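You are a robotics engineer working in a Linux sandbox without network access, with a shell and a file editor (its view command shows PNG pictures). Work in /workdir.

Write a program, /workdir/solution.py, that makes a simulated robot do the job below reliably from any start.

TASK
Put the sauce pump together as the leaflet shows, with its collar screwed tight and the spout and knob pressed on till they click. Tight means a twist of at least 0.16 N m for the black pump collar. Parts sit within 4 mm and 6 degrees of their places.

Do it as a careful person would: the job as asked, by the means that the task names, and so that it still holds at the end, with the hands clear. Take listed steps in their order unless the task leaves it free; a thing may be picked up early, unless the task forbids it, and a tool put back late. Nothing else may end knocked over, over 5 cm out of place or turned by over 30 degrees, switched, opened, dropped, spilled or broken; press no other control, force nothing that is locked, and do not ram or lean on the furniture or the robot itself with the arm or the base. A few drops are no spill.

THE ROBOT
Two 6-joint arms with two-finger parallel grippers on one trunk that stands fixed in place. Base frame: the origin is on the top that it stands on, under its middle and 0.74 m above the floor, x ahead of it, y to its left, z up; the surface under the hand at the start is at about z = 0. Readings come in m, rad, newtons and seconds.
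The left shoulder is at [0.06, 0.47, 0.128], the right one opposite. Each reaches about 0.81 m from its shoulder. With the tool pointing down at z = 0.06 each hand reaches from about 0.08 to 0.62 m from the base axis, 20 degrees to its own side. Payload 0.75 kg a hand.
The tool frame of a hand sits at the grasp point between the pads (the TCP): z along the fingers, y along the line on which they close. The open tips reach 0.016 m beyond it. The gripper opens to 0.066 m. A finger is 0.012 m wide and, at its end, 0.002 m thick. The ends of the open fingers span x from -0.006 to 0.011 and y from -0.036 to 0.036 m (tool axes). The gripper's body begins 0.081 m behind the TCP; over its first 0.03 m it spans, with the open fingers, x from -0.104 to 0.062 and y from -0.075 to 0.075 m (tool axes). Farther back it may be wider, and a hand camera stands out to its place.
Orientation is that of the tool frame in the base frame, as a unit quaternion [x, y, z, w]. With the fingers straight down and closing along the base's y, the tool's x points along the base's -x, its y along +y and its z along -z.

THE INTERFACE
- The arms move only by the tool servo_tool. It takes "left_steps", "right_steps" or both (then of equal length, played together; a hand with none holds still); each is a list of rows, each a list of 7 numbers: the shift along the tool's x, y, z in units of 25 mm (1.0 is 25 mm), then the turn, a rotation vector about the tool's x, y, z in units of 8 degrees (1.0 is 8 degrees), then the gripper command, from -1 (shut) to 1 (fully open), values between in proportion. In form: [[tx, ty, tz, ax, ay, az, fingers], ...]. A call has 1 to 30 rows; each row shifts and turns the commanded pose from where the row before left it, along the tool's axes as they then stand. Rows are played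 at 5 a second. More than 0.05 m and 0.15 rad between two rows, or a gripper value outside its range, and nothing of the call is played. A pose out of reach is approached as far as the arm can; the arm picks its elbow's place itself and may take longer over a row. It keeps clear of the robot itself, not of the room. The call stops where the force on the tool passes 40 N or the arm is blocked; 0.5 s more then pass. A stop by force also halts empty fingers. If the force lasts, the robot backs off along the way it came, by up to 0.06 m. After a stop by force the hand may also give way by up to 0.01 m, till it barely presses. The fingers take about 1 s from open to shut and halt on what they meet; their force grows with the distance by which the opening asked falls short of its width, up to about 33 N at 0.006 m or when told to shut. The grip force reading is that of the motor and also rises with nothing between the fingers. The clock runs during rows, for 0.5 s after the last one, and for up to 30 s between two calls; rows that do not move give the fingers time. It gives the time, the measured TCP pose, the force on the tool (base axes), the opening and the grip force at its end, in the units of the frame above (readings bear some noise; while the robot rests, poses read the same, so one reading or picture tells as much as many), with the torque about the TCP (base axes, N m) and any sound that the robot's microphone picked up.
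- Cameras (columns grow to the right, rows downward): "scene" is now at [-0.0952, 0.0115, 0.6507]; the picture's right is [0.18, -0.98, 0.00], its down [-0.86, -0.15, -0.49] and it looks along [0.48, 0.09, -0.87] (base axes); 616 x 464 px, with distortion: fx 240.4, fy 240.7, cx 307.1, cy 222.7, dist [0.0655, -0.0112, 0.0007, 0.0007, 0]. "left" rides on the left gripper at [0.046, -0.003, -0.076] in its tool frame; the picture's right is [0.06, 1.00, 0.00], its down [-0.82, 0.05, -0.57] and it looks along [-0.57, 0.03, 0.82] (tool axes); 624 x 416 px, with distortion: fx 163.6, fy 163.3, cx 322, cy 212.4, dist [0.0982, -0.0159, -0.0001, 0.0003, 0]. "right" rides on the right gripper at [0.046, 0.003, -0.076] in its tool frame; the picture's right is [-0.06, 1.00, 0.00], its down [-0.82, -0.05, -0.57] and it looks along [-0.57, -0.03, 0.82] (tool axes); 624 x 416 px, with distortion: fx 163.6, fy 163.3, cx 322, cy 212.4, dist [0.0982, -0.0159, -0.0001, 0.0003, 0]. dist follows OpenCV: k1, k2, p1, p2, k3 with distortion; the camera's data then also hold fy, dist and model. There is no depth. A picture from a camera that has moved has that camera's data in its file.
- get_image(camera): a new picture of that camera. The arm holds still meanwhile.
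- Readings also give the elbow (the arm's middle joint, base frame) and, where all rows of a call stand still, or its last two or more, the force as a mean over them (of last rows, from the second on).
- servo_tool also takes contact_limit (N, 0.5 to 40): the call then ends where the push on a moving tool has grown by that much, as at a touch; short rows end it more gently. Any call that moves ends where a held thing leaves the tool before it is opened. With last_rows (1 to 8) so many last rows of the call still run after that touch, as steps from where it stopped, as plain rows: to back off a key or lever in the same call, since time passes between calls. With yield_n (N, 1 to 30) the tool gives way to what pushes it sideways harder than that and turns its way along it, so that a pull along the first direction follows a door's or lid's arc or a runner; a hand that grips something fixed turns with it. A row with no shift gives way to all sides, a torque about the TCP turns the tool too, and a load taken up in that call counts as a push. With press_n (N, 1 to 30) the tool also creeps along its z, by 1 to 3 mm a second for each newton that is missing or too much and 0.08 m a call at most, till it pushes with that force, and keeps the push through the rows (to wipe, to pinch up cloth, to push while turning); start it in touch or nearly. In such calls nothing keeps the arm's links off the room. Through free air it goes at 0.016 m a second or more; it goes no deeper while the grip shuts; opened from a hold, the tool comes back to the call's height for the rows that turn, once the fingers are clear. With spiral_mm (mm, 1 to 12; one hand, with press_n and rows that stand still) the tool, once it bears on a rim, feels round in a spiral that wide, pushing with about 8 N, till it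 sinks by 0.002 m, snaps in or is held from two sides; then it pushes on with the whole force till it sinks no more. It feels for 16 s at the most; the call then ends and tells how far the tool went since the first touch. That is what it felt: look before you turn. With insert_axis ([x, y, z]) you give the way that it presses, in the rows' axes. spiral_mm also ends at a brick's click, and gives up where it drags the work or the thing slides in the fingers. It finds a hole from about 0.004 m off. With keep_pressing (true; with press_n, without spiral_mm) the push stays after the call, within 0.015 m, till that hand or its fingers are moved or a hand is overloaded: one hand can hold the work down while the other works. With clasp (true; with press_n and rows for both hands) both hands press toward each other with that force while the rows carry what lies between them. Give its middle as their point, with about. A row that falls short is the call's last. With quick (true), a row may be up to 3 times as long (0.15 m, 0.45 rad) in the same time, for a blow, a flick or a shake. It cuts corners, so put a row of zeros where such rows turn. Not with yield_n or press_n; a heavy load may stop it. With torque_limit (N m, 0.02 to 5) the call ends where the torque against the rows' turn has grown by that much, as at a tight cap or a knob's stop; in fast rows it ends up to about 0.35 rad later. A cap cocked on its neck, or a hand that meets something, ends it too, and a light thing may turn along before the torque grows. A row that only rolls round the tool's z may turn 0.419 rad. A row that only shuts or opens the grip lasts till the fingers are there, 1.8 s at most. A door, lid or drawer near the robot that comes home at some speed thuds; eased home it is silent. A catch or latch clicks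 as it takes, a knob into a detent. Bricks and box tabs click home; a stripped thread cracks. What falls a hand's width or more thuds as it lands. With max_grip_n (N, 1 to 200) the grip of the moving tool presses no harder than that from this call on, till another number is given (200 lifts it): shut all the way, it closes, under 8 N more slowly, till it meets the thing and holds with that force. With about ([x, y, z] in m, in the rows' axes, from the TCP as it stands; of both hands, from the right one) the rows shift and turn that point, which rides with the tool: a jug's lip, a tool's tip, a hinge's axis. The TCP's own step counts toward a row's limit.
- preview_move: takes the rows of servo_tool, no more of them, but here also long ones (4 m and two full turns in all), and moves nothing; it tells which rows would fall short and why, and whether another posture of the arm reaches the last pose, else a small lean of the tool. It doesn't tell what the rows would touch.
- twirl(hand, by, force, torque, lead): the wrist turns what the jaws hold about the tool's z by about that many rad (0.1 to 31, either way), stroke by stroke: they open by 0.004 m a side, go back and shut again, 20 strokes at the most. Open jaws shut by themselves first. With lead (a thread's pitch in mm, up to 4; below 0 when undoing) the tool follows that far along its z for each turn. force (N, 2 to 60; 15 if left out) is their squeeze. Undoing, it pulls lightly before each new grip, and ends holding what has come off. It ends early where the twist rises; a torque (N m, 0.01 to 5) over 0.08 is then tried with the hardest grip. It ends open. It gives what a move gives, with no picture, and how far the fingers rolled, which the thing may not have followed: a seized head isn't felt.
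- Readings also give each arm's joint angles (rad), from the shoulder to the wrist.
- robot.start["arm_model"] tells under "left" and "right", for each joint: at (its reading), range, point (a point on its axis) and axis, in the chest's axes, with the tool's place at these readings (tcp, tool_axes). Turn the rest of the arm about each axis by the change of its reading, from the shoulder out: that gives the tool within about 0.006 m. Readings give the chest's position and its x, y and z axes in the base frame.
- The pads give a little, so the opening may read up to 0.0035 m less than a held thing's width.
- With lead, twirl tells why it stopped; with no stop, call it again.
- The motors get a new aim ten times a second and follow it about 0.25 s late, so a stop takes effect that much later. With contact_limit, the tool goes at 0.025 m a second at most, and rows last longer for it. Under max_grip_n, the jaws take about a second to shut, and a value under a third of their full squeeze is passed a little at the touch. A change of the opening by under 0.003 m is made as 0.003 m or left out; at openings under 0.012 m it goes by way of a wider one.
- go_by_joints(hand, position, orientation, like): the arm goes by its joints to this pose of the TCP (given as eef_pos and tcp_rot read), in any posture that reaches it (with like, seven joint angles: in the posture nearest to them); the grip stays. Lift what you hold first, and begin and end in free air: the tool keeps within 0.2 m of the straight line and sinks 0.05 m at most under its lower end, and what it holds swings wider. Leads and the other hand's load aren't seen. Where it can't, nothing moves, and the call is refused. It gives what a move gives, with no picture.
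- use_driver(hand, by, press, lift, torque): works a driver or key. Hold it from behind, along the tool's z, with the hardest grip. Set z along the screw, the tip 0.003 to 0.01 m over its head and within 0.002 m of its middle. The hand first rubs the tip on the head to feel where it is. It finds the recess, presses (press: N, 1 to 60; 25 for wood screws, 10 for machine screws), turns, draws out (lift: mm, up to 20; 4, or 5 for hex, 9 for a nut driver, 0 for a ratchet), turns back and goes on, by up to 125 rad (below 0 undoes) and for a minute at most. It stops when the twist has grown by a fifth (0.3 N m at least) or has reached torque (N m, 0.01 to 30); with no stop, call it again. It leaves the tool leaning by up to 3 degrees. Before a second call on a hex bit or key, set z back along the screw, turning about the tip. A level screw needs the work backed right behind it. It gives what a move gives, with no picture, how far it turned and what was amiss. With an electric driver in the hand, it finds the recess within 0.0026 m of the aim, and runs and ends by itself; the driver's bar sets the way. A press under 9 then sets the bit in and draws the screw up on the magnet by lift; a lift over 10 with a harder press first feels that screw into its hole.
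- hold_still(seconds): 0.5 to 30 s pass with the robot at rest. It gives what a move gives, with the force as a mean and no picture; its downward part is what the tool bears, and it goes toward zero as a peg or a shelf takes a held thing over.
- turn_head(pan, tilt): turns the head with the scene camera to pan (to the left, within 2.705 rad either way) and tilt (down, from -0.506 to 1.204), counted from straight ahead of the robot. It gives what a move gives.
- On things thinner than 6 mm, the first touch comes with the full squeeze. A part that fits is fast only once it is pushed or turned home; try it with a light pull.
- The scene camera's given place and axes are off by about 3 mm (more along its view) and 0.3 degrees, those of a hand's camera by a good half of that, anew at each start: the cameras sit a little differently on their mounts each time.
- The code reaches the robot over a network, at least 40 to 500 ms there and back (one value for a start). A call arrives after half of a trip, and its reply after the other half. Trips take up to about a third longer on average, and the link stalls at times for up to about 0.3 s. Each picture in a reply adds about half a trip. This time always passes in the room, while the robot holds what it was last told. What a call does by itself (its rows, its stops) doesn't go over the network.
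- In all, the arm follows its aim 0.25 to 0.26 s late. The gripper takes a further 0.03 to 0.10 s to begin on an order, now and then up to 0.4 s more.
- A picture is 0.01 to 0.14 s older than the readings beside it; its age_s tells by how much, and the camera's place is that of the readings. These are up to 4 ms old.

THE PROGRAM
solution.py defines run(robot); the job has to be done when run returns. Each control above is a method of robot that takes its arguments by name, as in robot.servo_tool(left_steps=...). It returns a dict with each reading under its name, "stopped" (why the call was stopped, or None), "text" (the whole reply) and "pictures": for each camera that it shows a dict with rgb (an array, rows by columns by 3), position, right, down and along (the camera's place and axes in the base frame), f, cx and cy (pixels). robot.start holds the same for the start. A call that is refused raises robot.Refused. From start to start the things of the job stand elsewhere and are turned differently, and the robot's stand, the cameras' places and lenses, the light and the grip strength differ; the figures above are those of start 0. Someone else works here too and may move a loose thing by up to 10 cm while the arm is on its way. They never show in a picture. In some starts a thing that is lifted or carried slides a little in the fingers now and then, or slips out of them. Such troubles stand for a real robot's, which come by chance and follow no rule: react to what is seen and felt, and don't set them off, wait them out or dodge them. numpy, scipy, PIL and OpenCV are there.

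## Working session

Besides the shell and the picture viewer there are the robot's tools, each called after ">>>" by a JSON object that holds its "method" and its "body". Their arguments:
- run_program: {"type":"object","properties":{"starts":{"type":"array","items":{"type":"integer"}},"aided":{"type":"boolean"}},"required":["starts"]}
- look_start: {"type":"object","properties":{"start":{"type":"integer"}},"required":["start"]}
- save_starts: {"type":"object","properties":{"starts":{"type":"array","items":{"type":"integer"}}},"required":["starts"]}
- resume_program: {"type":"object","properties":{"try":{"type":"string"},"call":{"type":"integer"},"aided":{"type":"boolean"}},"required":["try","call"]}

Start 0 reads:
time_s: 0.0
left_eef_pos: [0.3363, 0.1039, 0.227]
left_tcp_rot: [0.003, 1.0, 0.007, -0.005]
left_contact_force: [0.3, 1.1, 0.0]
left_torque: [0.05, 0.02, 0.01]
left_gripper_width: 0.066
left_gripper_force: 0.0
left_joint angles: [0.923, 0.374, 0.0, 1.058, 0.002, 1.726, 0.916]
left_elbow: [0.16, 0.3381, 0.3849]
right_eef_pos: [0.3109, -0.7326, 0.2193]
right_tcp_rot: [0.003, 1.0, 0.01, -0.009]
right_contact_force: [-0.5, 0.1, -0.1]
right_torque: [-0.01, 0.02, 0.0]
right_gripper_width: 0.066
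right_gripper_force: 0.1
right_joint angles: [-0.806, 0.031, 0.0, 1.564, -0.002, 1.576, -0.803]
right_elbow: [0.1081, -0.52, 0.426]
chest position: [0.0, 0.0, 0.1279]
chest axes: [[1.0, -0.0002, 0.0], [0.0002, 1.0, 0.0], [0.0, 0.0, 1.0]]
head pan, tilt: [0.176, 1.061]
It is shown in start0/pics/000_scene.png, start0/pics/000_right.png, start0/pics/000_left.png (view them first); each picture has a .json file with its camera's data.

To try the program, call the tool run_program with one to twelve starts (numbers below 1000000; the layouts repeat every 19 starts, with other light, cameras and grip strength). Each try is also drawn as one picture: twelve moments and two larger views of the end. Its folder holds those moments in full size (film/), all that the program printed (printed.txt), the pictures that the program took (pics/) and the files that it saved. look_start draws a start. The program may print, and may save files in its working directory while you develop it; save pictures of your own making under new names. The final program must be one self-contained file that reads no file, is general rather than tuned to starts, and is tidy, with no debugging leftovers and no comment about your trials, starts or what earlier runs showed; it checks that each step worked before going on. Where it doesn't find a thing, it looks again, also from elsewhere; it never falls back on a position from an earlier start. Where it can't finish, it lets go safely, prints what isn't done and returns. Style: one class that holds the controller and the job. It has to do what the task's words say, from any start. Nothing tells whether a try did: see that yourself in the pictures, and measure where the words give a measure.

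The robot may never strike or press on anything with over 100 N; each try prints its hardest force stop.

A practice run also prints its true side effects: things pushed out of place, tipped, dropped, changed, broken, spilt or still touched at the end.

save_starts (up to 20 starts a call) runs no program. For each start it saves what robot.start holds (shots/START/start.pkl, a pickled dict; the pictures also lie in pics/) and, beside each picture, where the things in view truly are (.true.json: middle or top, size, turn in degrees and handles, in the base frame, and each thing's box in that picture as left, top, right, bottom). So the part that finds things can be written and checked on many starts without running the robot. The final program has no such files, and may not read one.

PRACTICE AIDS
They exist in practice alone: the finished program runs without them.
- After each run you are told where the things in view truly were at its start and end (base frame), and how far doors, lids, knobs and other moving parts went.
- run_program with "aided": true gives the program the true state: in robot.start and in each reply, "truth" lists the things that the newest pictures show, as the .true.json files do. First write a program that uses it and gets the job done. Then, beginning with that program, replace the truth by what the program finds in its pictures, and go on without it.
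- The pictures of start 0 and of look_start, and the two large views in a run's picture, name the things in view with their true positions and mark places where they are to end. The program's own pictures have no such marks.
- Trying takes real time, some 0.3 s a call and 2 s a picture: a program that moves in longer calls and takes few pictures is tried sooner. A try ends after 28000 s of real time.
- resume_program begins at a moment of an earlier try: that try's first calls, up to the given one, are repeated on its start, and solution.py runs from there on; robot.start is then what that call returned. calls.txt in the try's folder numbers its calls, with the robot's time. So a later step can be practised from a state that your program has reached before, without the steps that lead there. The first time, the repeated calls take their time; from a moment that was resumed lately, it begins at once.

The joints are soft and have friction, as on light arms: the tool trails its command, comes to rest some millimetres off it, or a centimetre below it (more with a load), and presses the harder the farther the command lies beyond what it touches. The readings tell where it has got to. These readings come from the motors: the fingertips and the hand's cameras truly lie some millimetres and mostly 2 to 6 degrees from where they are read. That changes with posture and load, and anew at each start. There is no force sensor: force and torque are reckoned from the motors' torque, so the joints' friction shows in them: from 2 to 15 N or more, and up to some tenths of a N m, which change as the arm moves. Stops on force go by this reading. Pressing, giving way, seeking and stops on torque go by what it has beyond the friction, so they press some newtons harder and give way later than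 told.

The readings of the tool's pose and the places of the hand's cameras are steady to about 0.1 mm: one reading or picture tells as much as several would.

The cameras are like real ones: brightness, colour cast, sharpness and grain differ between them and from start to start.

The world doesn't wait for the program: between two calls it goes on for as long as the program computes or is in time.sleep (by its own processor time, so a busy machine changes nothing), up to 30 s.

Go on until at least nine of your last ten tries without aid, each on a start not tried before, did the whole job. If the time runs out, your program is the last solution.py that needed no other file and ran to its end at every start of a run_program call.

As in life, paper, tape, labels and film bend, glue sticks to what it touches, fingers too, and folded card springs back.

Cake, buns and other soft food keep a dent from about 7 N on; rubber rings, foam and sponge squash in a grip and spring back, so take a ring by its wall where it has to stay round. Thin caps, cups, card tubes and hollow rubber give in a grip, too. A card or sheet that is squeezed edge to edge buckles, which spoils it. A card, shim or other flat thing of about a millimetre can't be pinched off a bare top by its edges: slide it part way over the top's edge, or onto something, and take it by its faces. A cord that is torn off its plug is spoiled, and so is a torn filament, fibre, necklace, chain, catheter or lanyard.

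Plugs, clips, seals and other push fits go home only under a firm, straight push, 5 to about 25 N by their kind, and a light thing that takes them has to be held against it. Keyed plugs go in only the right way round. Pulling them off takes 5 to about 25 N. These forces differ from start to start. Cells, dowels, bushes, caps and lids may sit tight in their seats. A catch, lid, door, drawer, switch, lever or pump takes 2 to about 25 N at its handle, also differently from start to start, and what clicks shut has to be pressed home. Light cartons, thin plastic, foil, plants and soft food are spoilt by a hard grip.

```bash
cd /workdir; ls -laR . | head -50; cat start0/pics/*.json; nproc; free -g; python3 -c "import cv2, scipy, numpy; print(cv2.__version__, scipy.__version__, numpy.__version__)"; python3 --version; pip list 2>/dev/null
```

```text
.:
total 16
drwxr-xr-x  4 agent agent 4096 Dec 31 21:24 .
drwxr-xr-x 22 root  root  4096 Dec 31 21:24 ..
drwxr-xr-x  2 agent agent 4096 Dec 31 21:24 pics
drwxr-xr-x  3 agent agent 4096 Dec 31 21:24 start0

./pics:
total 8
drwxr-xr-x 2 agent agent 4096 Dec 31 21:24 .
drwxr-xr-x 4 agent agent 4096 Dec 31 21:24 ..

./start0:
total 12
drwxr-xr-x 3 agent agent 4096 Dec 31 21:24 .
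drwxr-xr-x 4 agent agent 4096 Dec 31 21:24 ..
drwxr-xr-x 2 agent agent 4096 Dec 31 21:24 pics

./start0/pics:
total 1028
drwxr-xr-x 2 agent agent   4096 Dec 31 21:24 .
drwxr-xr-x 3 agent agent   4096 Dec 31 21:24 ..
-rw-r--r-- 1 agent agent    275 Jan  1  1970 000_left.json
-rw-r--r-- 1 agent agent 316954 Jan  1  1970 000_left.png
-rw-r--r-- 1 agent agent    276 Jan  1  1970 000_right.json
-rw-r--r-- 1 agent agent 269287 Jan  1  1970 000_right.png
-rw-r--r-- 1 agent agent    277 Jan  1  1970 000_scene.json
-rw-r--r-- 1 agent agent 440149 Jan  1  1970 000_scene.png
{"position": [0.2911, 0.101, 0.3037], "right": [-0.0521, 0.9985, 0.0145], "down": [0.8229, 0.0347, 0.5671], "along": [0.5658, 0.0415, -0.8235], "f": 163.6, "cx": 322.0, "cy": 212.4, "fy": 163.3, "dist": [0.0982, -0.0159, -0.0001, 0.0003, 0], "model": "radial", "age_s": 0.03}{"position": [0.265, -0.731, 0.2973], "right": [0.066, 0.9976, 0.0187], "down": [0.8274, -0.0653, 0.5578], "along": [0.5577, -0.0213, -0.8297], "f": 163.6, "cx": 322.0, "cy": 212.4, "fy": 163.3, "dist": [0.0982, -0.0159, -0.0001, 0.0003, 0], "model": "radial", "age_s": 0.045}{"position": [-0.0952, 0.0115, 0.6507], "right": [0.1751, -0.9845, 0.0], "down": [-0.8592, -0.1528, -0.4883], "along": [0.4807, 0.0855, -0.8727], "f": 240.4, "cx": 307.1, "cy": 222.7, "fy": 240.7, "dist": [0.0655, -0.0112, 0.0007, 0.0007, 0], "model": "radial", "age_s": 0.044}2
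               total        used        free      shared  buff/cache   available
Mem:               3           0           3           0           0           3
Swap:              0           0           0
4.12.0 1.16.1 2.3.5
Python 3.13.15
```

View /workdir/start0/pics/000_scene.png

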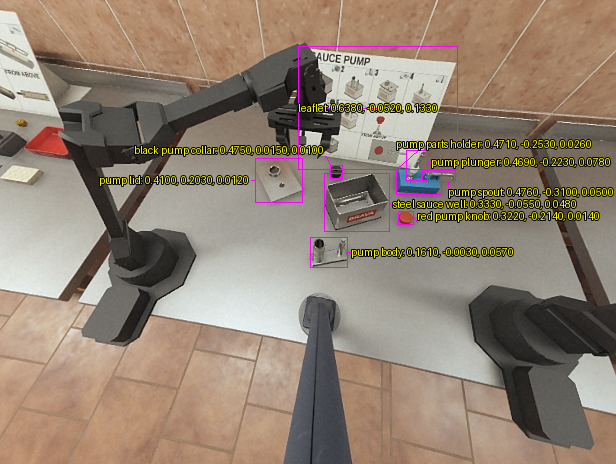

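View /workdir/start0/pics/000_left.png

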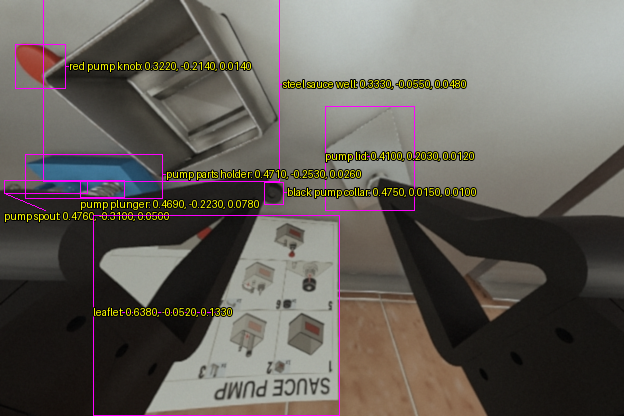

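View /workdir/start0/pics/000_right.png

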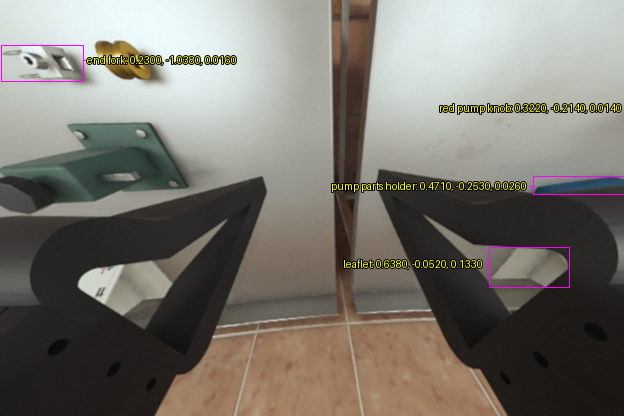

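>>> {"method": "save_starts", "body": {"starts": [0,1,2,3,4,5,6,7,8,9,10,11,12,13,14,15,16,17,18]}}

```text
shots/0: start.pkl, pics/000_scene.true.json, pics/000_right.true.json, pics/000_left.true.json
shots/1: start.pkl, pics/000_scene.true.json, pics/000_right.true.json, pics/000_left.true.json
shots/2: start.pkl, pics/000_scene.true.json, pics/000_right.true.json, pics/000_left.true.json
shots/3: start.pkl, pics/000_scene.true.json, pics/000_right.true.json, pics/000_left.true.json
shots/4: start.pkl, pics/000_scene.true.json, pics/000_right.true.json, pics/000_left.true.json
shots/5: start.pkl, pics/000_scene.true.json, pics/000_right.true.json, pics/000_left.true.json
shots/6: start.pkl, pics/000_scene.true.json, pics/000_right.true.json, pics/000_left.true.json
shots/7: start.pkl, pics/000_scene.true.json, pics/000_right.true.json, pics/000_left.true.json
shots/8: start.pkl, pics/000_scene.true.json, pics/000_right.true.json, pics/000_left.true.json
shots/9: start.pkl, pics/000_scene.true.json, pics/000_right.true.json, pics/000_left.true.json
shots/10: start.pkl, pics/000_scene.true.json, pics/000_right.true.json, pics/000_left.true.json
shots/11: start.pkl, pics/000_scene.true.json, pics/000_right.true.json, pics/000_left.true.json
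shots/12: start.pkl, pics/000_scene.true.json, pics/000_right.true.json, pics/000_left.true.json
shots/13: start.pkl, pics/000_scene.true.json, pics/000_right.true.json, pics/000_left.true.json
shots/14: start.pkl, pics/000_scene.true.json, pics/000_right.true.json, pics/000_left.true.json
shots/15: start.pkl, pics/000_scene.true.json, pics/000_right.true.json, pics/000_left.true.json
shots/16: start.pkl, pics/000_scene.true.json, pics/000_right.true.json, pics/000_left.true.json
shots/17: start.pkl, pics/000_scene.true.json, pics/000_right.true.json, pics/000_left.true.json
shots/18: start.pkl, pics/000_scene.true.json, pics/000_right.true.json, pics/000_left.true.json
```

>>> {"method": "look_start", "body": {"start": 1}}

```text
time_s: 0.0
left_eef_pos: [0.33, 0.1234, 0.2287]
left_tcp_rot: [0.003, 1.0, 0.006, -0.004]
left_contact_force: [-0.5, 0.2, 0.4]
left_torque: [0.01, -0.02, 0.01]
left_gripper_width: 0.066
left_gripper_force: 0.0
left_joint angles: [0.909, 0.293, 0.0, 1.175, 0.0, 1.688, 0.902]
left_elbow: [0.149, 0.3562, 0.398]
right_eef_pos: [0.3081, -0.1723, 0.2591]
right_tcp_rot: [-0.002, 1.0, -0.006, -0.004]
right_contact_force: [0.3, -1.1, -0.8]
right_torque: [0.03, 0.01, 0.0]
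right_gripper_width: 0.066
right_gripper_force: 0.1
right_joint angles: [0.876, 0.113, 0.0, 1.325, 0.0, 1.719, 0.873]
right_elbow: [0.1202, -0.3979, 0.4189]
chest position: [-0.0001, 0.0002, 0.128]
chest axes: [[1.0, -0.0002, 0.0], [0.0002, 1.0, 0.0], [0.0, 0.0, 1.0]]
head pan, tilt: [-0.023, 1.047]
pictures: runs/002_start1/pics/000_scene.png, runs/002_start1/pics/000_right.png, runs/002_start1/pics/000_left.png
```

```bash
cd /workdir; cat shots/0/pics/000_scene.true.json; echo; python3 -c "
import pickle
d=pickle.load(open('shots/0/start.pkl','rb'))
for k,v in d.items():
    if k=='pictures':
        for c,p in v.items(): print(c,{a:(b if a!='rgb' else b.shape) for a,b in p.items()})
    else: print(k,':',v)
"; ls shots/0/pics
```

```text
{"time_s": 0.0, "things": [{"name": "steel sauce well", "centre": [0.333, -0.055, 0.048], "size": [0.15, 0.105, 0.095], "yaw": -63.0, "tilt": 0, "foot_top_z": [0.0, 0.095], "box": [324, 173, 389, 231]}, {"name": "pump body", "centre": [0.161, -0.003, 0.057], "size": [0.104, 0.036, 0.114], "yaw": -69.0, "tilt": 0, "foot_top_z": [0.0, 0.114], "box": [310, 237, 347, 267]}, {"name": "pump lid", "centre": [0.41, 0.203, 0.012], "size": [0.156, 0.111, 0.024], "yaw": -144.0, "tilt": 0, "foot_top_z": [0.0, 0.024], "box": [255, 158, 302, 202]}, {"name": "pump plunger", "centre": [0.469, -0.223, 0.078], "size": [0.022, 0.022, 0.144], "yaw": -85.0, "tilt": 0, "foot_top_z": [0.006, 0.15], "box": [406, 150, 427, 180]}, {"name": "black pump collar", "centre": [0.475, 0.015, 0.01], "size": [0.042, 0.042, 0.02], "yaw": 88.0, "tilt": 0, "foot_top_z": [0.0, 0.02], "box": [330, 165, 342, 178]}, {"name": "pump spout", "centre": [0.476, -0.31, 0.05], "size": [0.094, 0.019, 0.03], "yaw": -85.0, "tilt": 1, "foot_top_z": [0.034, 0.065], "box": [422, 170, 455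, 181]}, {"name": "red pump knob", "centre": [0.322, -0.214, 0.014], "size": [0.04, 0.04, 0.028], "yaw": 143.0, "tilt": 0, "foot_top_z": [0.0, 0.028], "box": [398, 211, 413, 224]}, {"name": "leaflet", "centre": [0.638, -0.052, 0.133], "size": [0.42, 0.193, 0.265], "yaw": -92.0, "tilt": 0, "foot_top_z": [0.0, 0.265], "box": [298, 46, 457, 169]}, {"name": "end fork", "centre": [0.23, -1.038, 0.016], "size": [0.057, 0.028, 0.032], "yaw": -90.0, "tilt": 0, "foot_top_z": [0.0, 0.032]}, {"name": "pump parts holder", "centre": [0.471, -0.253, 0.026], "size": [0.12, 0.07, 0.052], "yaw": -85.0, "tilt": 0, "foot_top_z": [0.0, 0.052], "box": [396, 169, 441, 194]}]}
stopped : None
text : time_s: 0.0
left_eef_pos: [0.3363, 0.1039, 0.227]
left_tcp_rot: [0.003, 1.0, 0.007, -0.005]
left_contact_force: [0.3, 1.1, 0.0]
left_torque: [0.05, 0.02, 0.01]
left_gripper_width: 0.066
left_gripper_force: 0.0
left_joint angles: [0.923, 0.374, 0.0, 1.058, 0.002, 1.726, 0.916]
left_elbow: [0.16, 0.3381, 0.3849]
right_eef_pos: [0.3109, -0.7326, 0.2193]
right_tcp_rot: [0.003, 1.0, 0.01, -0.009]
right_contact_force: [-0.5, 0.1, -0.1]
right_torque: [-0.01, 0.02, 0.0]
right_gripper_width: 0.066
right_gripper_force: 0.1
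right_joint angles: [-0.806, 0.031, 0.0, 1.564, -0.002, 1.576, -0.803]
right_elbow: [0.1081, -0.52, 0.426]
chest position: [0.0, 0.0, 0.1279]
chest axes: [[1.0, -0.0002, 0.0], [0.0002, 1.0, 0.0], [0.0, 0.0, 1.0]]
head pan, tilt: [0.176, 1.061]
time_s : 0.0
left_eef_pos : [0.3363, 0.1039, 0.227]
left_tcp_rot : [0.003, 1.0, 0.007, -0.005]
left_contact_force : [0.3, 1.1, 0.0]
left_torque : [0.05, 0.02, 0.01]
left_gripper_width : 0.066
left_gripper_force : 0.0
left_joint angles : [0.923, 0.374, 0.0, 1.058, 0.002, 1.726, 0.916]
left_elbow : [0.16, 0.3381, 0.3849]
right_eef_pos : [0.3109, -0.7326, 0.2193]
right_tcp_rot : [0.003, 1.0, 0.01, -0.009]
right_contact_force : [-0.5, 0.1, -0.1]
right_torque : [-0.01, 0.02, 0.0]
right_gripper_width : 0.066
right_gripper_force : 0.1
right_joint angles : [-0.806, 0.031, 0.0, 1.564, -0.002, 1.576, -0.803]
right_elbow : [0.1081, -0.52, 0.426]
chest position : [0.0, 0.0, 0.1279]
chest axes : [[1.0, -0.0002, 0.0], [0.0002, 1.0, 0.0], [0.0, 0.0, 1.0]]
head pan, tilt : [0.176, 1.061]
scene {'position': array([-0.0952,  0.0115,  0.6507]), 'right': array([ 0.1751, -0.9845,  0.    ]), 'down': array([-0.8592, -0.1528, -0.4883]), 'along': array([ 0.4807,  0.0855, -0.8727]), 'f': 240.4, 'cx': 307.1, 'cy': 222.7, 'fy': 240.7, 'dist': array([ 0.0655, -0.0112,  0.0007,  0.0007,  0.    ]), 'model': 'radial', 'age_s': 0.044, 'rgb': (464, 616, 3)}
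right {'position': array([ 0.265 , -0.731 ,  0.2973]), 'right': array([0.066 , 0.9976, 0.0187]), 'down': array([ 0.8274, -0.0653,  0.5578]), 'along': array([ 0.5577, -0.0213, -0.8297]), 'f': 163.6, 'cx': 322.0, 'cy': 212.4, 'fy': 163.3, 'dist': array([ 0.0982, -0.0159, -0.0001,  0.0003,  0.    ]), 'model': 'radial', 'age_s': 0.045, 'rgb': (416, 624, 3)}
left {'position': array([0.2911, 0.101 , 0.3037]), 'right': array([-0.0521,  0.9985,  0.0145]), 'down': array([0.8229, 0.0347, 0.5671]), 'along': array([ 0.5658,  0.0415, -0.8235]), 'f': 163.6, 'cx': 322.0, 'cy': 212.4, 'fy': 163.3, 'dist': array([ 0.0982, -0.0159, -0.0001,  0.0003,  0.    ]), 'model': 'radial', 'age_s': 0.03, 'rgb': (416, 624, 3)}
arm_model : {'left': {'at': [0.92363, 0.37437, 0.0, 1.05802, 0.00105, 1.72665, 0.91647], 'range': [[-3.05433, 3.05433], [-1.81514, 1.22173], [0.0, 0.0], [0.03491, 3.10669], [-3.05433, 3.05433], [-1.8326, 2.19911], [-3.05433, 3.05433]], 'point': [[0.06, 0.47, -0.048], [0.06, 0.47, 0.0], [0.06, 0.47, 0.0], [0.1596, 0.3383, 0.2575], [0.279, 0.1802, 0.2851], [0.3387, 0.1012, 0.2989], [0.3375, 0.1026, 0.1942]], 'axis': [[0.0, 0.0, -1.0], [0.7978, 0.6029, 0.0], [0.0, 0.0, 0.0], [0.7978, 0.6029, 0.0], [-0.5972, 0.7902, -0.138], [0.7979, 0.6028, -0.0011], [0.0114, -0.0133, 0.9998]], 'slides': [False, False, False, False, False, False, False], 'tcp': [0.3365, 0.1039, 0.0992], 'tool_axes': [[-0.9999, 0.0064, 0.0107], [0.0066, 0.9999, 0.0133], [-0.0106, 0.0133, -0.9999]]}, 'right': {'at': [-0.80652, 0.03089, 0.0, 1.56329, -0.00157, 1.57568, -0.80215], 'range': [[-3.05433, 3.05433], [-1.81514, 1.22173], [0.0, 0.0], [0.03491, 3.10669], [-3.05433, 3.05433], [-1.8326, 2.19911], [-3.05433, 3.05433]], 'point': [[0.06, -0.47, -0.048], [0.06, -0.47, 0.0], [0.06, -0.47, 0.0], [0.1076, -0.5197, 0.298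], [0.246, -0.664, 0.2934], [0.3152, -0.7362, 0.291], [0.313, -0.7341, 0.1863]], 'axis': [[0.0, 0.0, 1.0], [0.7219, 0.692, 0.0], [0.0, 0.0, 0.0], [0.7219, 0.692, 0.0], [0.6918, -0.7217, -0.0235], [0.7218, 0.6921, -0.0016], [-0.0208, 0.0194, -0.9996]], 'slides': [False, False, False, False, False, False, False], 'tcp': [0.3111, -0.7323, 0.0913], 'tool_axes': [[-0.9998, 0.0049, 0.0201], [0.0052, 0.9998, 0.0193], [-0.02, 0.0194, -0.9996]]}}
000_left.json
000_left.png
000_left.true.json
000_right.json
000_right.png
000_right.true.json
000_scene.json
000_scene.png
000_scene.true.json
```

View /workdir/runs/002_start1/pics/000_scene.png

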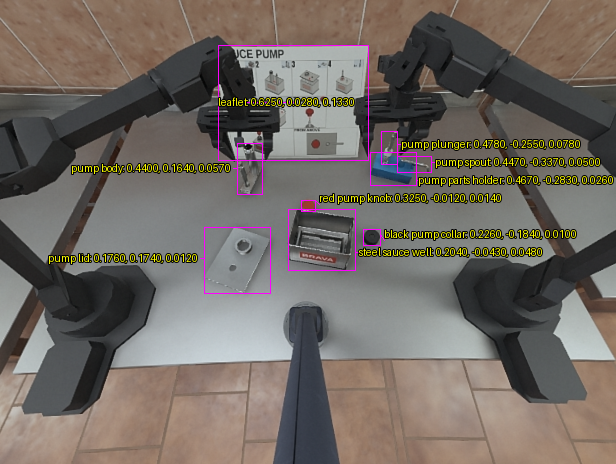

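```bash
cd /workdir; mkdir -p dev; cat > dev/tab.py <<'E'
import json,pickle,glob
for s in range(19):
    th={}
    for c in ['scene','left','right']:
        for t in json.load(open(f'shots/{s}/pics/000_{c}.true.json'))['things']: th[t['name']]=t
    d=pickle.load(open(f'shots/{s}/start.pkl','rb'))
    print(s,d['left_eef_pos'],d['right_eef_pos'],d['head pan, tilt'],d['pictures']['scene']['position'], d['pictures']['scene']['f'])
    for n,t in th.items(): print('    ',n,t['centre'],t['size'],t['yaw'],t['tilt'],t['foot_top_z'],{k:v for k,v in t.items() if k not in('name','centre','size','yaw','tilt','foot_top_z','box')})
E
python3 dev/tab.py
python3 -c "
import cv2,numpy as np
ims=[cv2.imread(f'shots/{s}/pics/000_scene.png') for s in range(19)]
ims.append(ims[0]*0)
for k in range(0,20,4):
    cv2.imwrite(f'dev/m{k//4}.png',np.vstack([np.hstack([cv2.resize(i[20:340,90:530],None,fx=2,fy=2,interpolation=cv2.INTER_CUBIC) for i in ims[k+j:k+j+2]]) for j in (0,2)]))
"
```

```text
0 [0.3363, 0.1039, 0.227] [0.3109, -0.7326, 0.2193] [0.176, 1.061] [-0.0952  0.0115  0.6507] 240.4
     steel sauce well [0.333, -0.055, 0.048] [0.15, 0.105, 0.095] -63.0 0 [0.0, 0.095] {}
     pump body [0.161, -0.003, 0.057] [0.104, 0.036, 0.114] -69.0 0 [0.0, 0.114] {}
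     pump lid [0.41, 0.203, 0.012] [0.156, 0.111, 0.024] -144.0 0 [0.0, 0.024] {}
     pump plunger [0.469, -0.223, 0.078] [0.022, 0.022, 0.144] -85.0 0 [0.006, 0.15] {}
     black pump collar [0.475, 0.015, 0.01] [0.042, 0.042, 0.02] 88.0 0 [0.0, 0.02] {}
     pump spout [0.476, -0.31, 0.05] [0.094, 0.019, 0.03] -85.0 1 [0.034, 0.065] {}
     red pump knob [0.322, -0.214, 0.014] [0.04, 0.04, 0.028] 143.0 0 [0.0, 0.028] {}
     leaflet [0.638, -0.052, 0.133] [0.42, 0.193, 0.265] -92.0 0 [0.0, 0.265] {}
     end fork [0.23, -1.038, 0.016] [0.057, 0.028, 0.032] -90.0 0 [0.0, 0.032] {}
     pump parts holder [0.471, -0.253, 0.026] [0.12, 0.07, 0.052] -85.0 0 [0.0, 0.052] {}
1 [0.33, 0.1234, 0.2287] [0.3081, -0.1723, 0.2591] [-0.023, 1.047] [-0.0933 -0.0015  0.6516] 259.6
     steel sauce well [0.204, -0.043, 0.048] [0.15, 0.105, 0.095] 78.0 0 [0.0, 0.095] {}
     pump body [0.44, 0.164, 0.057] [0.104, 0.036, 0.114] 164.0 0 [0.0, 0.114] {}
     pump lid [0.176, 0.174, 0.012] [0.156, 0.111, 0.024] 158.0 0 [0.0, 0.024] {}
     pump plunger [0.478, -0.255, 0.078] [0.022, 0.022, 0.144] -111.0 0 [0.006, 0.15] {}
     black pump collar [0.226, -0.184, 0.01] [0.042, 0.042, 0.02] -142.0 0 [0.0, 0.02] {}
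     pump spout [0.447, -0.337, 0.05] [0.094, 0.019, 0.03] -111.0 1 [0.034, 0.065] {}
     red pump knob [0.325, -0.012, 0.014] [0.04, 0.04, 0.028] 33.0 0 [0.0, 0.028] {}
     pump parts holder [0.467, -0.283, 0.026] [0.12, 0.07, 0.052] -111.0 0 [0.0, 0.052] {}
     leaflet [0.625, 0.028, 0.133] [0.42, 0.193, 0.265] -90.0 0 [0.0, 0.265] {}
2 [0.2862, 0.0383, 0.2755] [0.283, -0.2109, 0.302] [-0.009, 1.018] [-9.140e-02 -6.000e-04  6.536e-01] 268.5
     steel sauce well [0.362, 0.013, 0.048] [0.15, 0.105, 0.095] -162.0 0 [0.0, 0.095] {}
     pump body [0.381, 0.271, 0.057] [0.104, 0.036, 0.114] -13.0 0 [0.0, 0.114] {}
     pump lid [0.126, 0.048, 0.012] [0.156, 0.111, 0.024] 92.0 0 [0.0, 0.024] {}
     pump plunger [0.379, -0.189, 0.078] [0.022, 0.022, 0.144] -116.0 0 [0.006, 0.15] {}
     black pump collar [0.213, -0.196, 0.01] [0.042, 0.042, 0.02] 39.0 0 [0.0, 0.02] {}
     pump spout [0.34, -0.268, 0.05] [0.094, 0.019, 0.03] -116.0 1 [0.034, 0.065] {}
     red pump knob [0.127, -0.121, 0.014] [0.04, 0.04, 0.028] 91.0 0 [0.0, 0.028] {}
     pump parts holder [0.365, -0.216, 0.026] [0.12, 0.07, 0.052] -116.0 0 [0.0, 0.052] {}
     leaflet [0.588, -0.015, 0.133] [0.42, 0.193, 0.265] -95.0 0 [0.0, 0.265] {}
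3 [0.388, 0.4247, 0.2533] [0.3954, -0.4705, 0.2035] [0.066, 0.942] [-0.0871  0.0048  0.6589] 258.5
     steel sauce well [0.284, 0.057, 0.048] [0.15, 0.105, 0.095] -83.0 0 [0.0, 0.095] {}
     pump body [0.404, 0.372, 0.057] [0.104, 0.036, 0.114] -62.0 0 [0.0, 0.114] {}
     pump lid [0.208, 0.291, 0.012] [0.156, 0.111, 0.024] -151.0 0 [0.0, 0.024] {}
     pump plunger [0.297, -0.089, 0.078] [0.022, 0.022, 0.144] -106.0 0 [0.006, 0.15] {}
     black pump collar [0.175, 0.162, 0.01] [0.042, 0.042, 0.02] -103.0 0 [0.0, 0.02] {}
     pump spout [0.274, -0.173, 0.05] [0.094, 0.019, 0.03] -106.0 1 [0.034, 0.065] {}
     red pump knob [0.099, 0.052, 0.014] [0.04, 0.04, 0.028] 150.0 0 [0.0, 0.028] {}
     pump parts holder [0.289, -0.118, 0.026] [0.12, 0.07, 0.052] -106.0 0 [0.0, 0.052] {}
     leaflet [0.542, 0.061, 0.133] [0.42, 0.193, 0.265] -84.0 0 [0.0, 0.265] {}
4 [0.3964, 0.4694, 0.2919] [0.3116, -0.2787, 0.2976] [-0.138, 0.981] [-0.0898 -0.0097  0.6562] 309.5
     steel sauce well [0.158, -0.041, 0.048] [0.15, 0.105, 0.095] 77.0 0 [0.0, 0.095] {}
     pump body [0.293, 0.139, 0.057] [0.104, 0.036, 0.114] 66.0 0 [0.0, 0.114] {}
     pump lid [0.142, 0.186, 0.012] [0.156, 0.111, 0.024] 110.0 0 [0.0, 0.024] {}
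     pump plunger [0.361, -0.214, 0.078] [0.022, 0.022, 0.144] -106.0 0 [0.006, 0.15] {}
     black pump collar [0.139, -0.315, 0.01] [0.042, 0.042, 0.02] -157.0 0 [0.0, 0.02] {}
     pump spout [0.338, -0.298, 0.05] [0.094, 0.019, 0.03] -106.0 1 [0.034, 0.065] {}
     red pump knob [0.292, -0.115, 0.014] [0.04, 0.04, 0.028] -113.0 0 [0.0, 0.028] {}
     pump parts holder [0.353, -0.243, 0.026] [0.12, 0.07, 0.052] -106.0 0 [0.0, 0.052] {}
     leaflet [0.534, 0.006, 0.133] [0.42, 0.193, 0.265] -89.0 0 [0.0, 0.265] {}
5 [0.3507, 0.0395, 0.2277] [0.3461, -0.2332, 0.2299] [0.084, 1.15] [-0.1007  0.005   0.645 ] 313.0
     steel sauce well [0.171, 0.046, 0.048] [0.15, 0.105, 0.095] 171.0 0 [0.0, 0.095] {}
     pump body [0.317, 0.197, 0.057] [0.104, 0.036, 0.114] -95.0 0 [0.0, 0.114] {}
     pump lid [0.052, 0.288, 0.012] [0.156, 0.111, 0.024] -21.0 0 [0.0, 0.024] {}
     pump plunger [0.292, -0.205, 0.078] [0.022, 0.022, 0.144] -66.0 0 [0.006, 0.15] {}
     black pump collar [0.084, -0.199, 0.01] [0.042, 0.042, 0.02] 17.0 0 [0.0, 0.02] {}
     pump spout [0.327, -0.285, 0.05] [0.094, 0.019, 0.03] -66.0 1 [0.034, 0.065] {}
     red pump knob [0.167, -0.326, 0.014] [0.04, 0.04, 0.028] 2.0 0 [0.0, 0.028] {}
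     leaflet [0.481, 0.003, 0.133] [0.42, 0.193, 0.265] -88.0 0 [0.0, 0.265] {}
     pump parts holder [0.304, -0.232, 0.026] [0.12, 0.07, 0.052] -66.0 0 [0.0, 0.052] {}
6 [0.3456, 0.0708, 0.228] [0.29, -0.2017, 0.2939] [0.098, 1.026] [-0.0923  0.0067  0.653 ] 229.3
     steel sauce well [0.338, 0.099, 0.048] [0.15, 0.105, 0.095] 171.0 0 [0.0, 0.095] {}
     pump body [0.147, 0.246, 0.057] [0.104, 0.036, 0.114] -114.0 0 [0.0, 0.114] {}
     pump lid [0.175, -0.125, 0.012] [0.156, 0.111, 0.024] -102.0 0 [0.0, 0.024] {}
     pump plunger [0.388, -0.046, 0.078] [0.022, 0.022, 0.144] -85.0 0 [0.006, 0.15] {}
     black pump collar [0.334, -0.218, 0.01] [0.042, 0.042, 0.02] -145.0 0 [0.0, 0.02] {}
     pump spout [0.395, -0.133, 0.05] [0.094, 0.019, 0.03] -85.0 1 [0.034, 0.065] {}
     red pump knob [0.297, -0.022, 0.014] [0.04, 0.04, 0.028] 169.0 0 [0.0, 0.028] {}
     pump parts holder [0.39, -0.076, 0.026] [0.12, 0.07, 0.052] -85.0 0 [0.0, 0.052] {}
     leaflet [0.584, -0.01, 0.133] [0.42, 0.193, 0.265] -80.0 0 [0.0, 0.265] {}
7 [0.2725, 0.0956, 0.2825] [0.3149, -0.1597, 0.2291] [0.061, 1.031] [-0.0924  0.0042  0.6527] 259.8
     steel sauce well [0.385, -0.052, 0.048] [0.15, 0.105, 0.095] -90.0 0 [0.0, 0.095] {}
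     pump body [0.372, 0.228, 0.057] [0.104, 0.036, 0.114] 61.0 0 [0.0, 0.114] {}
     pump lid [0.199, 0.21, 0.012] [0.156, 0.111, 0.024] 129.0 0 [0.0, 0.024] {}
     pump plunger [0.424, -0.227, 0.078] [0.022, 0.022, 0.144] -68.0 0 [0.006, 0.15] {}
     black pump collar [0.208, -0.185, 0.01] [0.042, 0.042, 0.02] 14.0 0 [0.0, 0.02] {}
     pump spout [0.456, -0.308, 0.05] [0.094, 0.019, 0.03] -68.0 1 [0.034, 0.065] {}
     red pump knob [0.249, -0.103, 0.014] [0.04, 0.04, 0.028] -169.0 0 [0.0, 0.028] {}
     pump parts holder [0.435, -0.255, 0.026] [0.12, 0.07, 0.052] -68.0 0 [0.0, 0.052] {}
     leaflet [0.605, 0.025, 0.133] [0.42, 0.193, 0.265] -90.0 0 [0.0, 0.265] {}
8 [0.288, 0.0188, 0.2273] [0.3415, -0.4078, 0.2906] [-0.316, 1.004] [-0.0941 -0.0215  0.6545] 253.0
     steel sauce well [0.214, -0.018, 0.048] [0.15, 0.105, 0.095] 41.0 0 [0.0, 0.095] {}
     pump body [0.413, 0.071, 0.057] [0.104, 0.036, 0.114] -82.0 0 [0.0, 0.114] {}
     pump lid [0.176, 0.15, 0.012] [0.156, 0.111, 0.024] -6.0 0 [0.0, 0.024] {}
     pump plunger [0.426, -0.099, 0.078] [0.022, 0.022, 0.144] -107.0 0 [0.006, 0.15] {}
     black pump collar [0.405, -0.364, 0.01] [0.042, 0.042, 0.02] 154.0 0 [0.0, 0.02] {}
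     pump spout [0.4, -0.182, 0.05] [0.094, 0.019, 0.03] -107.0 1 [0.034, 0.065] {}
     red pump knob [0.15, -0.249, 0.014] [0.04, 0.04, 0.028] -78.0 0 [0.0, 0.028] {}
     pump parts holder [0.417, -0.127, 0.026] [0.12, 0.07, 0.052] -107.0 0 [0.0, 0.052] {}
     leaflet [0.603, -0.061, 0.133] [0.42, 0.193, 0.265] -86.0 0 [0.0, 0.265] {}
9 [0.397, 0.4699, 0.2992] [0.3194, -0.3504, 0.3044] [-0.232, 1.155] [-0.1025 -0.0137  0.6447] 284.1
     steel sauce well [0.069, -0.277, 0.048] [0.15, 0.105, 0.095] -1.0 0 [0.0, 0.095] {}
     pump body [-0.05, -0.223, 0.057] [0.104, 0.036, 0.114] -98.0 0 [0.0, 0.114] {}
     pump lid [0.323, -0.109, 0.012] [0.156, 0.111, 0.024] 78.0 0 [0.0, 0.024] {}
     pump plunger [0.127, 0.171, 0.078] [0.022, 0.022, 0.144] 72.0 0 [0.006, 0.15] {}
     black pump collar [0.026, 0.162, 0.01] [0.042, 0.042, 0.02] -154.0 0 [0.0, 0.02] {}
     pump spout [0.155, 0.254, 0.05] [0.094, 0.019, 0.03] 72.0 1 [0.034, 0.065] {}
     red pump knob [0.207, -0.025, 0.014] [0.04, 0.04, 0.028] 32.0 0 [0.0, 0.028] {}
10 [0.3341, 0.1113, 0.2281] [0.3161, -0.1565, 0.2545] [0.14, 1.0] [-0.0911  0.0097  0.6547] 266.9
     steel sauce well [0.434, 0.018, 0.048] [0.15, 0.105, 0.095] -151.0 0 [0.0, 0.095] {}
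     pump body [0.25, 0.077, 0.057] [0.104, 0.036, 0.114] 55.0 0 [0.0, 0.114] {}
     pump lid [0.404, 0.236, 0.012] [0.156, 0.111, 0.024] -14.0 0 [0.0, 0.024] {}
     pump plunger [0.436, -0.138, 0.078] [0.022, 0.022, 0.144] -69.0 0 [0.006, 0.15] {}
     black pump collar [0.297, -0.022, 0.01] [0.042, 0.042, 0.02] -122.0 0 [0.0, 0.02] {}
     pump spout [0.468, -0.219, 0.05] [0.094, 0.019, 0.03] -69.0 1 [0.034, 0.065] {}
     red pump knob [0.414, -0.32, 0.014] [0.04, 0.04, 0.028] 160.0 0 [0.0, 0.028] {}
     pump parts holder [0.447, -0.166, 0.026] [0.12, 0.07, 0.052] -69.0 0 [0.0, 0.052] {}
     leaflet [0.647, 0.057, 0.133] [0.42, 0.193, 0.265] -88.0 0 [0.0, 0.265] {}
11 [0.3411, 0.2409, 0.2514] [0.3486, -0.0535, 0.2274] [0.079, 0.983] [-0.0895  0.0056  0.656 ] 291.1
     steel sauce well [0.389, 0.021, 0.048] [0.15, 0.105, 0.095] -30.0 0 [0.0, 0.095] {}
     pump body [0.463, 0.317, 0.057] [0.104, 0.036, 0.114] 174.0 0 [0.0, 0.114] {}
     pump lid [0.244, 0.268, 0.012] [0.156, 0.111, 0.024] -41.0 0 [0.0, 0.024] {}
     pump plunger [0.36, -0.169, 0.078] [0.022, 0.022, 0.144] -96.0 0 [0.006, 0.15] {}
     black pump collar [0.431, 0.232, 0.01] [0.042, 0.042, 0.02] 140.0 0 [0.0, 0.02] {}
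     pump spout [0.351, -0.255, 0.05] [0.094, 0.019, 0.03] -96.0 1 [0.034, 0.065] {}
     red pump knob [0.241, -0.116, 0.014] [0.04, 0.04, 0.028] -59.0 0 [0.0, 0.028] {}
     pump parts holder [0.357, -0.198, 0.026] [0.12, 0.07, 0.052] -96.0 0 [0.0, 0.052] {}
     leaflet [0.65, 0.064, 0.133] [0.42, 0.193, 0.265] -93.0 0 [0.0, 0.265] {}
12 [0.3207, 0.2688, 0.2527] [0.3446, -0.0766, 0.2282] [0.244, 1.011] [-0.093   0.0166  0.6541] 250.6
     steel sauce well [0.314, 0.105, 0.048] [0.15, 0.105, 0.095] 74.0 0 [0.0, 0.095] {}
     pump body [0.463, 0.215, 0.057] [0.104, 0.036, 0.114] -74.0 0 [0.0, 0.114] {}
     pump lid [0.267, 0.344, 0.012] [0.156, 0.111, 0.024] 110.0 0 [0.0, 0.024] {}
     pump plunger [0.326, -0.087, 0.078] [0.022, 0.022, 0.144] -71.0 0 [0.006, 0.15] {}
     black pump collar [0.239, -0.24, 0.01] [0.042, 0.042, 0.02] 114.0 0 [0.0, 0.02] {}
     pump spout [0.354, -0.169, 0.05] [0.094, 0.019, 0.03] -71.0 1 [0.034, 0.065] {}
     red pump knob [0.129, 0.035, 0.014] [0.04, 0.04, 0.028] 146.0 0 [0.0, 0.028] {}
     pump parts holder [0.336, -0.115, 0.026] [0.12, 0.07, 0.052] -71.0 0 [0.0, 0.052] {}
     leaflet [0.624, 0.035, 0.133] [0.42, 0.193, 0.265] -89.0 0 [0.0, 0.265] {}
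13 [0.3257, 0.1361, 0.2783] [0.3389, -0.7021, 0.2182] [0.176, 0.901] [-0.0857  0.0133  0.662 ] 254.9
     steel sauce well [0.208, 0.078, 0.048] [0.15, 0.105, 0.095] -17.0 0 [0.0, 0.095] {}
     pump body [0.363, 0.017, 0.057] [0.104, 0.036, 0.114] -89.0 0 [0.0, 0.114] {}
     pump lid [0.327, 0.342, 0.012] [0.156, 0.111, 0.024] -101.0 0 [0.0, 0.024] {}
     pump plunger [0.487, -0.132, 0.078] [0.022, 0.022, 0.144] -87.0 0 [0.006, 0.15] {}
     black pump collar [0.339, -0.24, 0.01] [0.042, 0.042, 0.02] 165.0 0 [0.0, 0.02] {}
     pump spout [0.492, -0.22, 0.05] [0.094, 0.019, 0.03] -87.0 1 [0.034, 0.065] {}
     red pump knob [0.167, -0.188, 0.014] [0.04, 0.04, 0.028] 48.0 0 [0.0, 0.028] {}
     end fork [0.23, -1.043, 0.016] [0.057, 0.028, 0.032] 90.0 0 [0.0, 0.032] {}
     leaflet [0.59, 0.192, 0.133] [0.42, 0.193, 0.265] -89.0 0 [0.0, 0.265] {}
     pump parts holder [0.489, -0.162, 0.026] [0.12, 0.07, 0.052] -87.0 0 [0.0, 0.052] {}
14 [0.3503, 0.0438, 0.2277] [0.2763, -0.2199, 0.3151] [-0.14, 0.974] [-0.0894 -0.01    0.6566] 281.8
     steel sauce well [0.217, -0.046, 0.048] [0.15, 0.105, 0.095] -67.0 0 [0.0, 0.095] {}
     pump body [0.381, 0.079, 0.057] [0.104, 0.036, 0.114] 50.0 0 [0.0, 0.114] {}
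     pump lid [0.224, 0.238, 0.012] [0.156, 0.111, 0.024] -89.0 0 [0.0, 0.024] {}
     pump plunger [0.443, -0.056, 0.078] [0.022, 0.022, 0.144] -72.0 0 [0.006, 0.15] {}
     black pump collar [0.356, -0.248, 0.01] [0.042, 0.042, 0.02] 152.0 0 [0.0, 0.02] {}
     pump spout [0.47, -0.139, 0.05] [0.094, 0.019, 0.03] -72.0 1 [0.034, 0.065] {}
     red pump knob [0.131, -0.21, 0.014] [0.04, 0.04, 0.028] -167.0 0 [0.0, 0.028] {}
     pump parts holder [0.452, -0.085, 0.026] [0.12, 0.07, 0.052] -72.0 0 [0.0, 0.052] {}
     leaflet [0.65, 0.068, 0.133] [0.42, 0.193, 0.265] -95.0 0 [0.0, 0.265] {}
15 [0.3279, 0.1295, 0.2287] [0.319, -0.1508, 0.2538] [-0.166, 0.998] [-0.0912 -0.0115  0.6549] 261.3
     steel sauce well [0.343, 0.003, 0.048] [0.15, 0.105, 0.095] -6.0 0 [0.0, 0.095] {}
     pump body [0.429, 0.286, 0.057] [0.104, 0.036, 0.114] -41.0 0 [0.0, 0.114] {}
     pump lid [0.18, 0.168, 0.012] [0.156, 0.111, 0.024] -165.0 0 [0.0, 0.024] {}
     pump plunger [0.296, -0.253, 0.078] [0.022, 0.022, 0.144] -79.0 0 [0.006, 0.15] {}
     black pump collar [0.256, -0.126, 0.01] [0.042, 0.042, 0.02] 159.0 0 [0.0, 0.02] {}
     pump spout [0.313, -0.339, 0.05] [0.094, 0.019, 0.03] -79.0 1 [0.034, 0.065] {}
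     red pump knob [0.325, -0.145, 0.014] [0.04, 0.04, 0.028] -10.0 0 [0.0, 0.028] {}
     pump parts holder [0.302, -0.283, 0.026] [0.12, 0.07, 0.052] -79.0 0 [0.0, 0.052] {}
     leaflet [0.602, -0.019, 0.133] [0.42, 0.193, 0.265] -103.0 0 [0.0, 0.265] {}
16 [0.3363, 0.1051, 0.2281] [0.3613, -0.2085, 0.2289] [-0.211, 0.99] [-0.0913 -0.0148  0.6555] 265.7
     steel sauce well [0.266, -0.025, 0.048] [0.15, 0.105, 0.095] -45.0 0 [0.0, 0.095] {}
     pump body [0.386, 0.163, 0.057] [0.104, 0.036, 0.114] -35.0 0 [0.0, 0.114] {}
     pump lid [0.152, 0.198, 0.012] [0.156, 0.111, 0.024] -81.0 0 [0.0, 0.024] {}
     pump plunger [0.361, -0.298, 0.078] [0.022, 0.022, 0.144] -80.0 0 [0.006, 0.15] {}
     black pump collar [0.26, -0.184, 0.01] [0.042, 0.042, 0.02] -35.0 0 [0.0, 0.02] {}
     pump spout [0.376, -0.384, 0.05] [0.094, 0.019, 0.03] -80.0 1 [0.034, 0.065] {}
     red pump knob [0.348, -0.198, 0.014] [0.04, 0.04, 0.028] -116.0 0 [0.0, 0.028] {}
     pump parts holder [0.366, -0.327, 0.026] [0.12, 0.07, 0.052] -80.0 0 [0.0, 0.052] {}
     leaflet [0.575, -0.175, 0.133] [0.42, 0.193, 0.265] -88.0 0 [0.0, 0.265] {}
17 [0.3213, 0.1456, 0.2593] [0.3309, -0.7111, 0.2208] [0.031, 1.077] [-0.0954  0.002   0.6496] 292.9
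     steel sauce well [0.312, 0.019, 0.048] [0.15, 0.105, 0.095] 129.0 0 [0.0, 0.095] {}
     pump body [0.432, 0.195, 0.057] [0.104, 0.036, 0.114] 94.0 0 [0.0, 0.114] {}
     pump lid [0.236, 0.253, 0.012] [0.156, 0.111, 0.024] -110.0 0 [0.0, 0.024] {}
     pump plunger [0.46, -0.119, 0.078] [0.022, 0.022, 0.144] -82.0 0 [0.006, 0.15] {}
     black pump collar [0.306, -0.254, 0.01] [0.042, 0.042, 0.02] 140.0 0 [0.0, 0.02] {}
     pump spout [0.472, -0.205, 0.05] [0.094, 0.019, 0.03] -82.0 1 [0.034, 0.065] {}
     red pump knob [0.174, -0.007, 0.014] [0.04, 0.04, 0.028] -28.0 0 [0.0, 0.028] {}
     end fork [0.23, -1.038, 0.016] [0.057, 0.028, 0.032] -90.0 0 [0.0, 0.032] {}
     pump parts holder [0.464, -0.148, 0.026] [0.12, 0.07, 0.052] -82.0 0 [0.0, 0.052] {}
     leaflet [0.644, -0.066, 0.133] [0.42, 0.193, 0.265] -97.0 0 [0.0, 0.265] {}
18 [0.3303, 0.1227, 0.2286] [0.3127, -0.1628, 0.2295] [0.093, 1.182] [-0.103   0.0053  0.6432] 242.4
     steel sauce well [0.255, -0.006, 0.048] [0.15, 0.105, 0.095] -95.0 0 [0.0, 0.095] {}
     pump body [0.4, 0.258, 0.057] [0.104, 0.036, 0.114] 86.0 0 [0.0, 0.114] {}
     pump lid [0.209, 0.231, 0.012] [0.156, 0.111, 0.024] 51.0 0 [0.0, 0.024] {}
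     pump plunger [0.365, -0.19, 0.078] [0.022, 0.022, 0.144] -100.0 0 [0.006, 0.15] {}
     black pump collar [0.358, -0.05, 0.01] [0.042, 0.042, 0.02] 83.0 0 [0.0, 0.02] {}
     pump spout [0.35, -0.276, 0.05] [0.094, 0.019, 0.03] -100.0 1 [0.034, 0.065] {}
     red pump knob [0.47, -0.361, 0.014] [0.04, 0.04, 0.028] -20.0 0 [0.0, 0.028] {}
     pump parts holder [0.36, -0.219, 0.026] [0.12, 0.07, 0.052] -100.0 0 [0.0, 0.052] {}
     leaflet [0.597, -0.038, 0.133] [0.42, 0.193, 0.265] -87.0 0 [0.0, 0.265] {}
```

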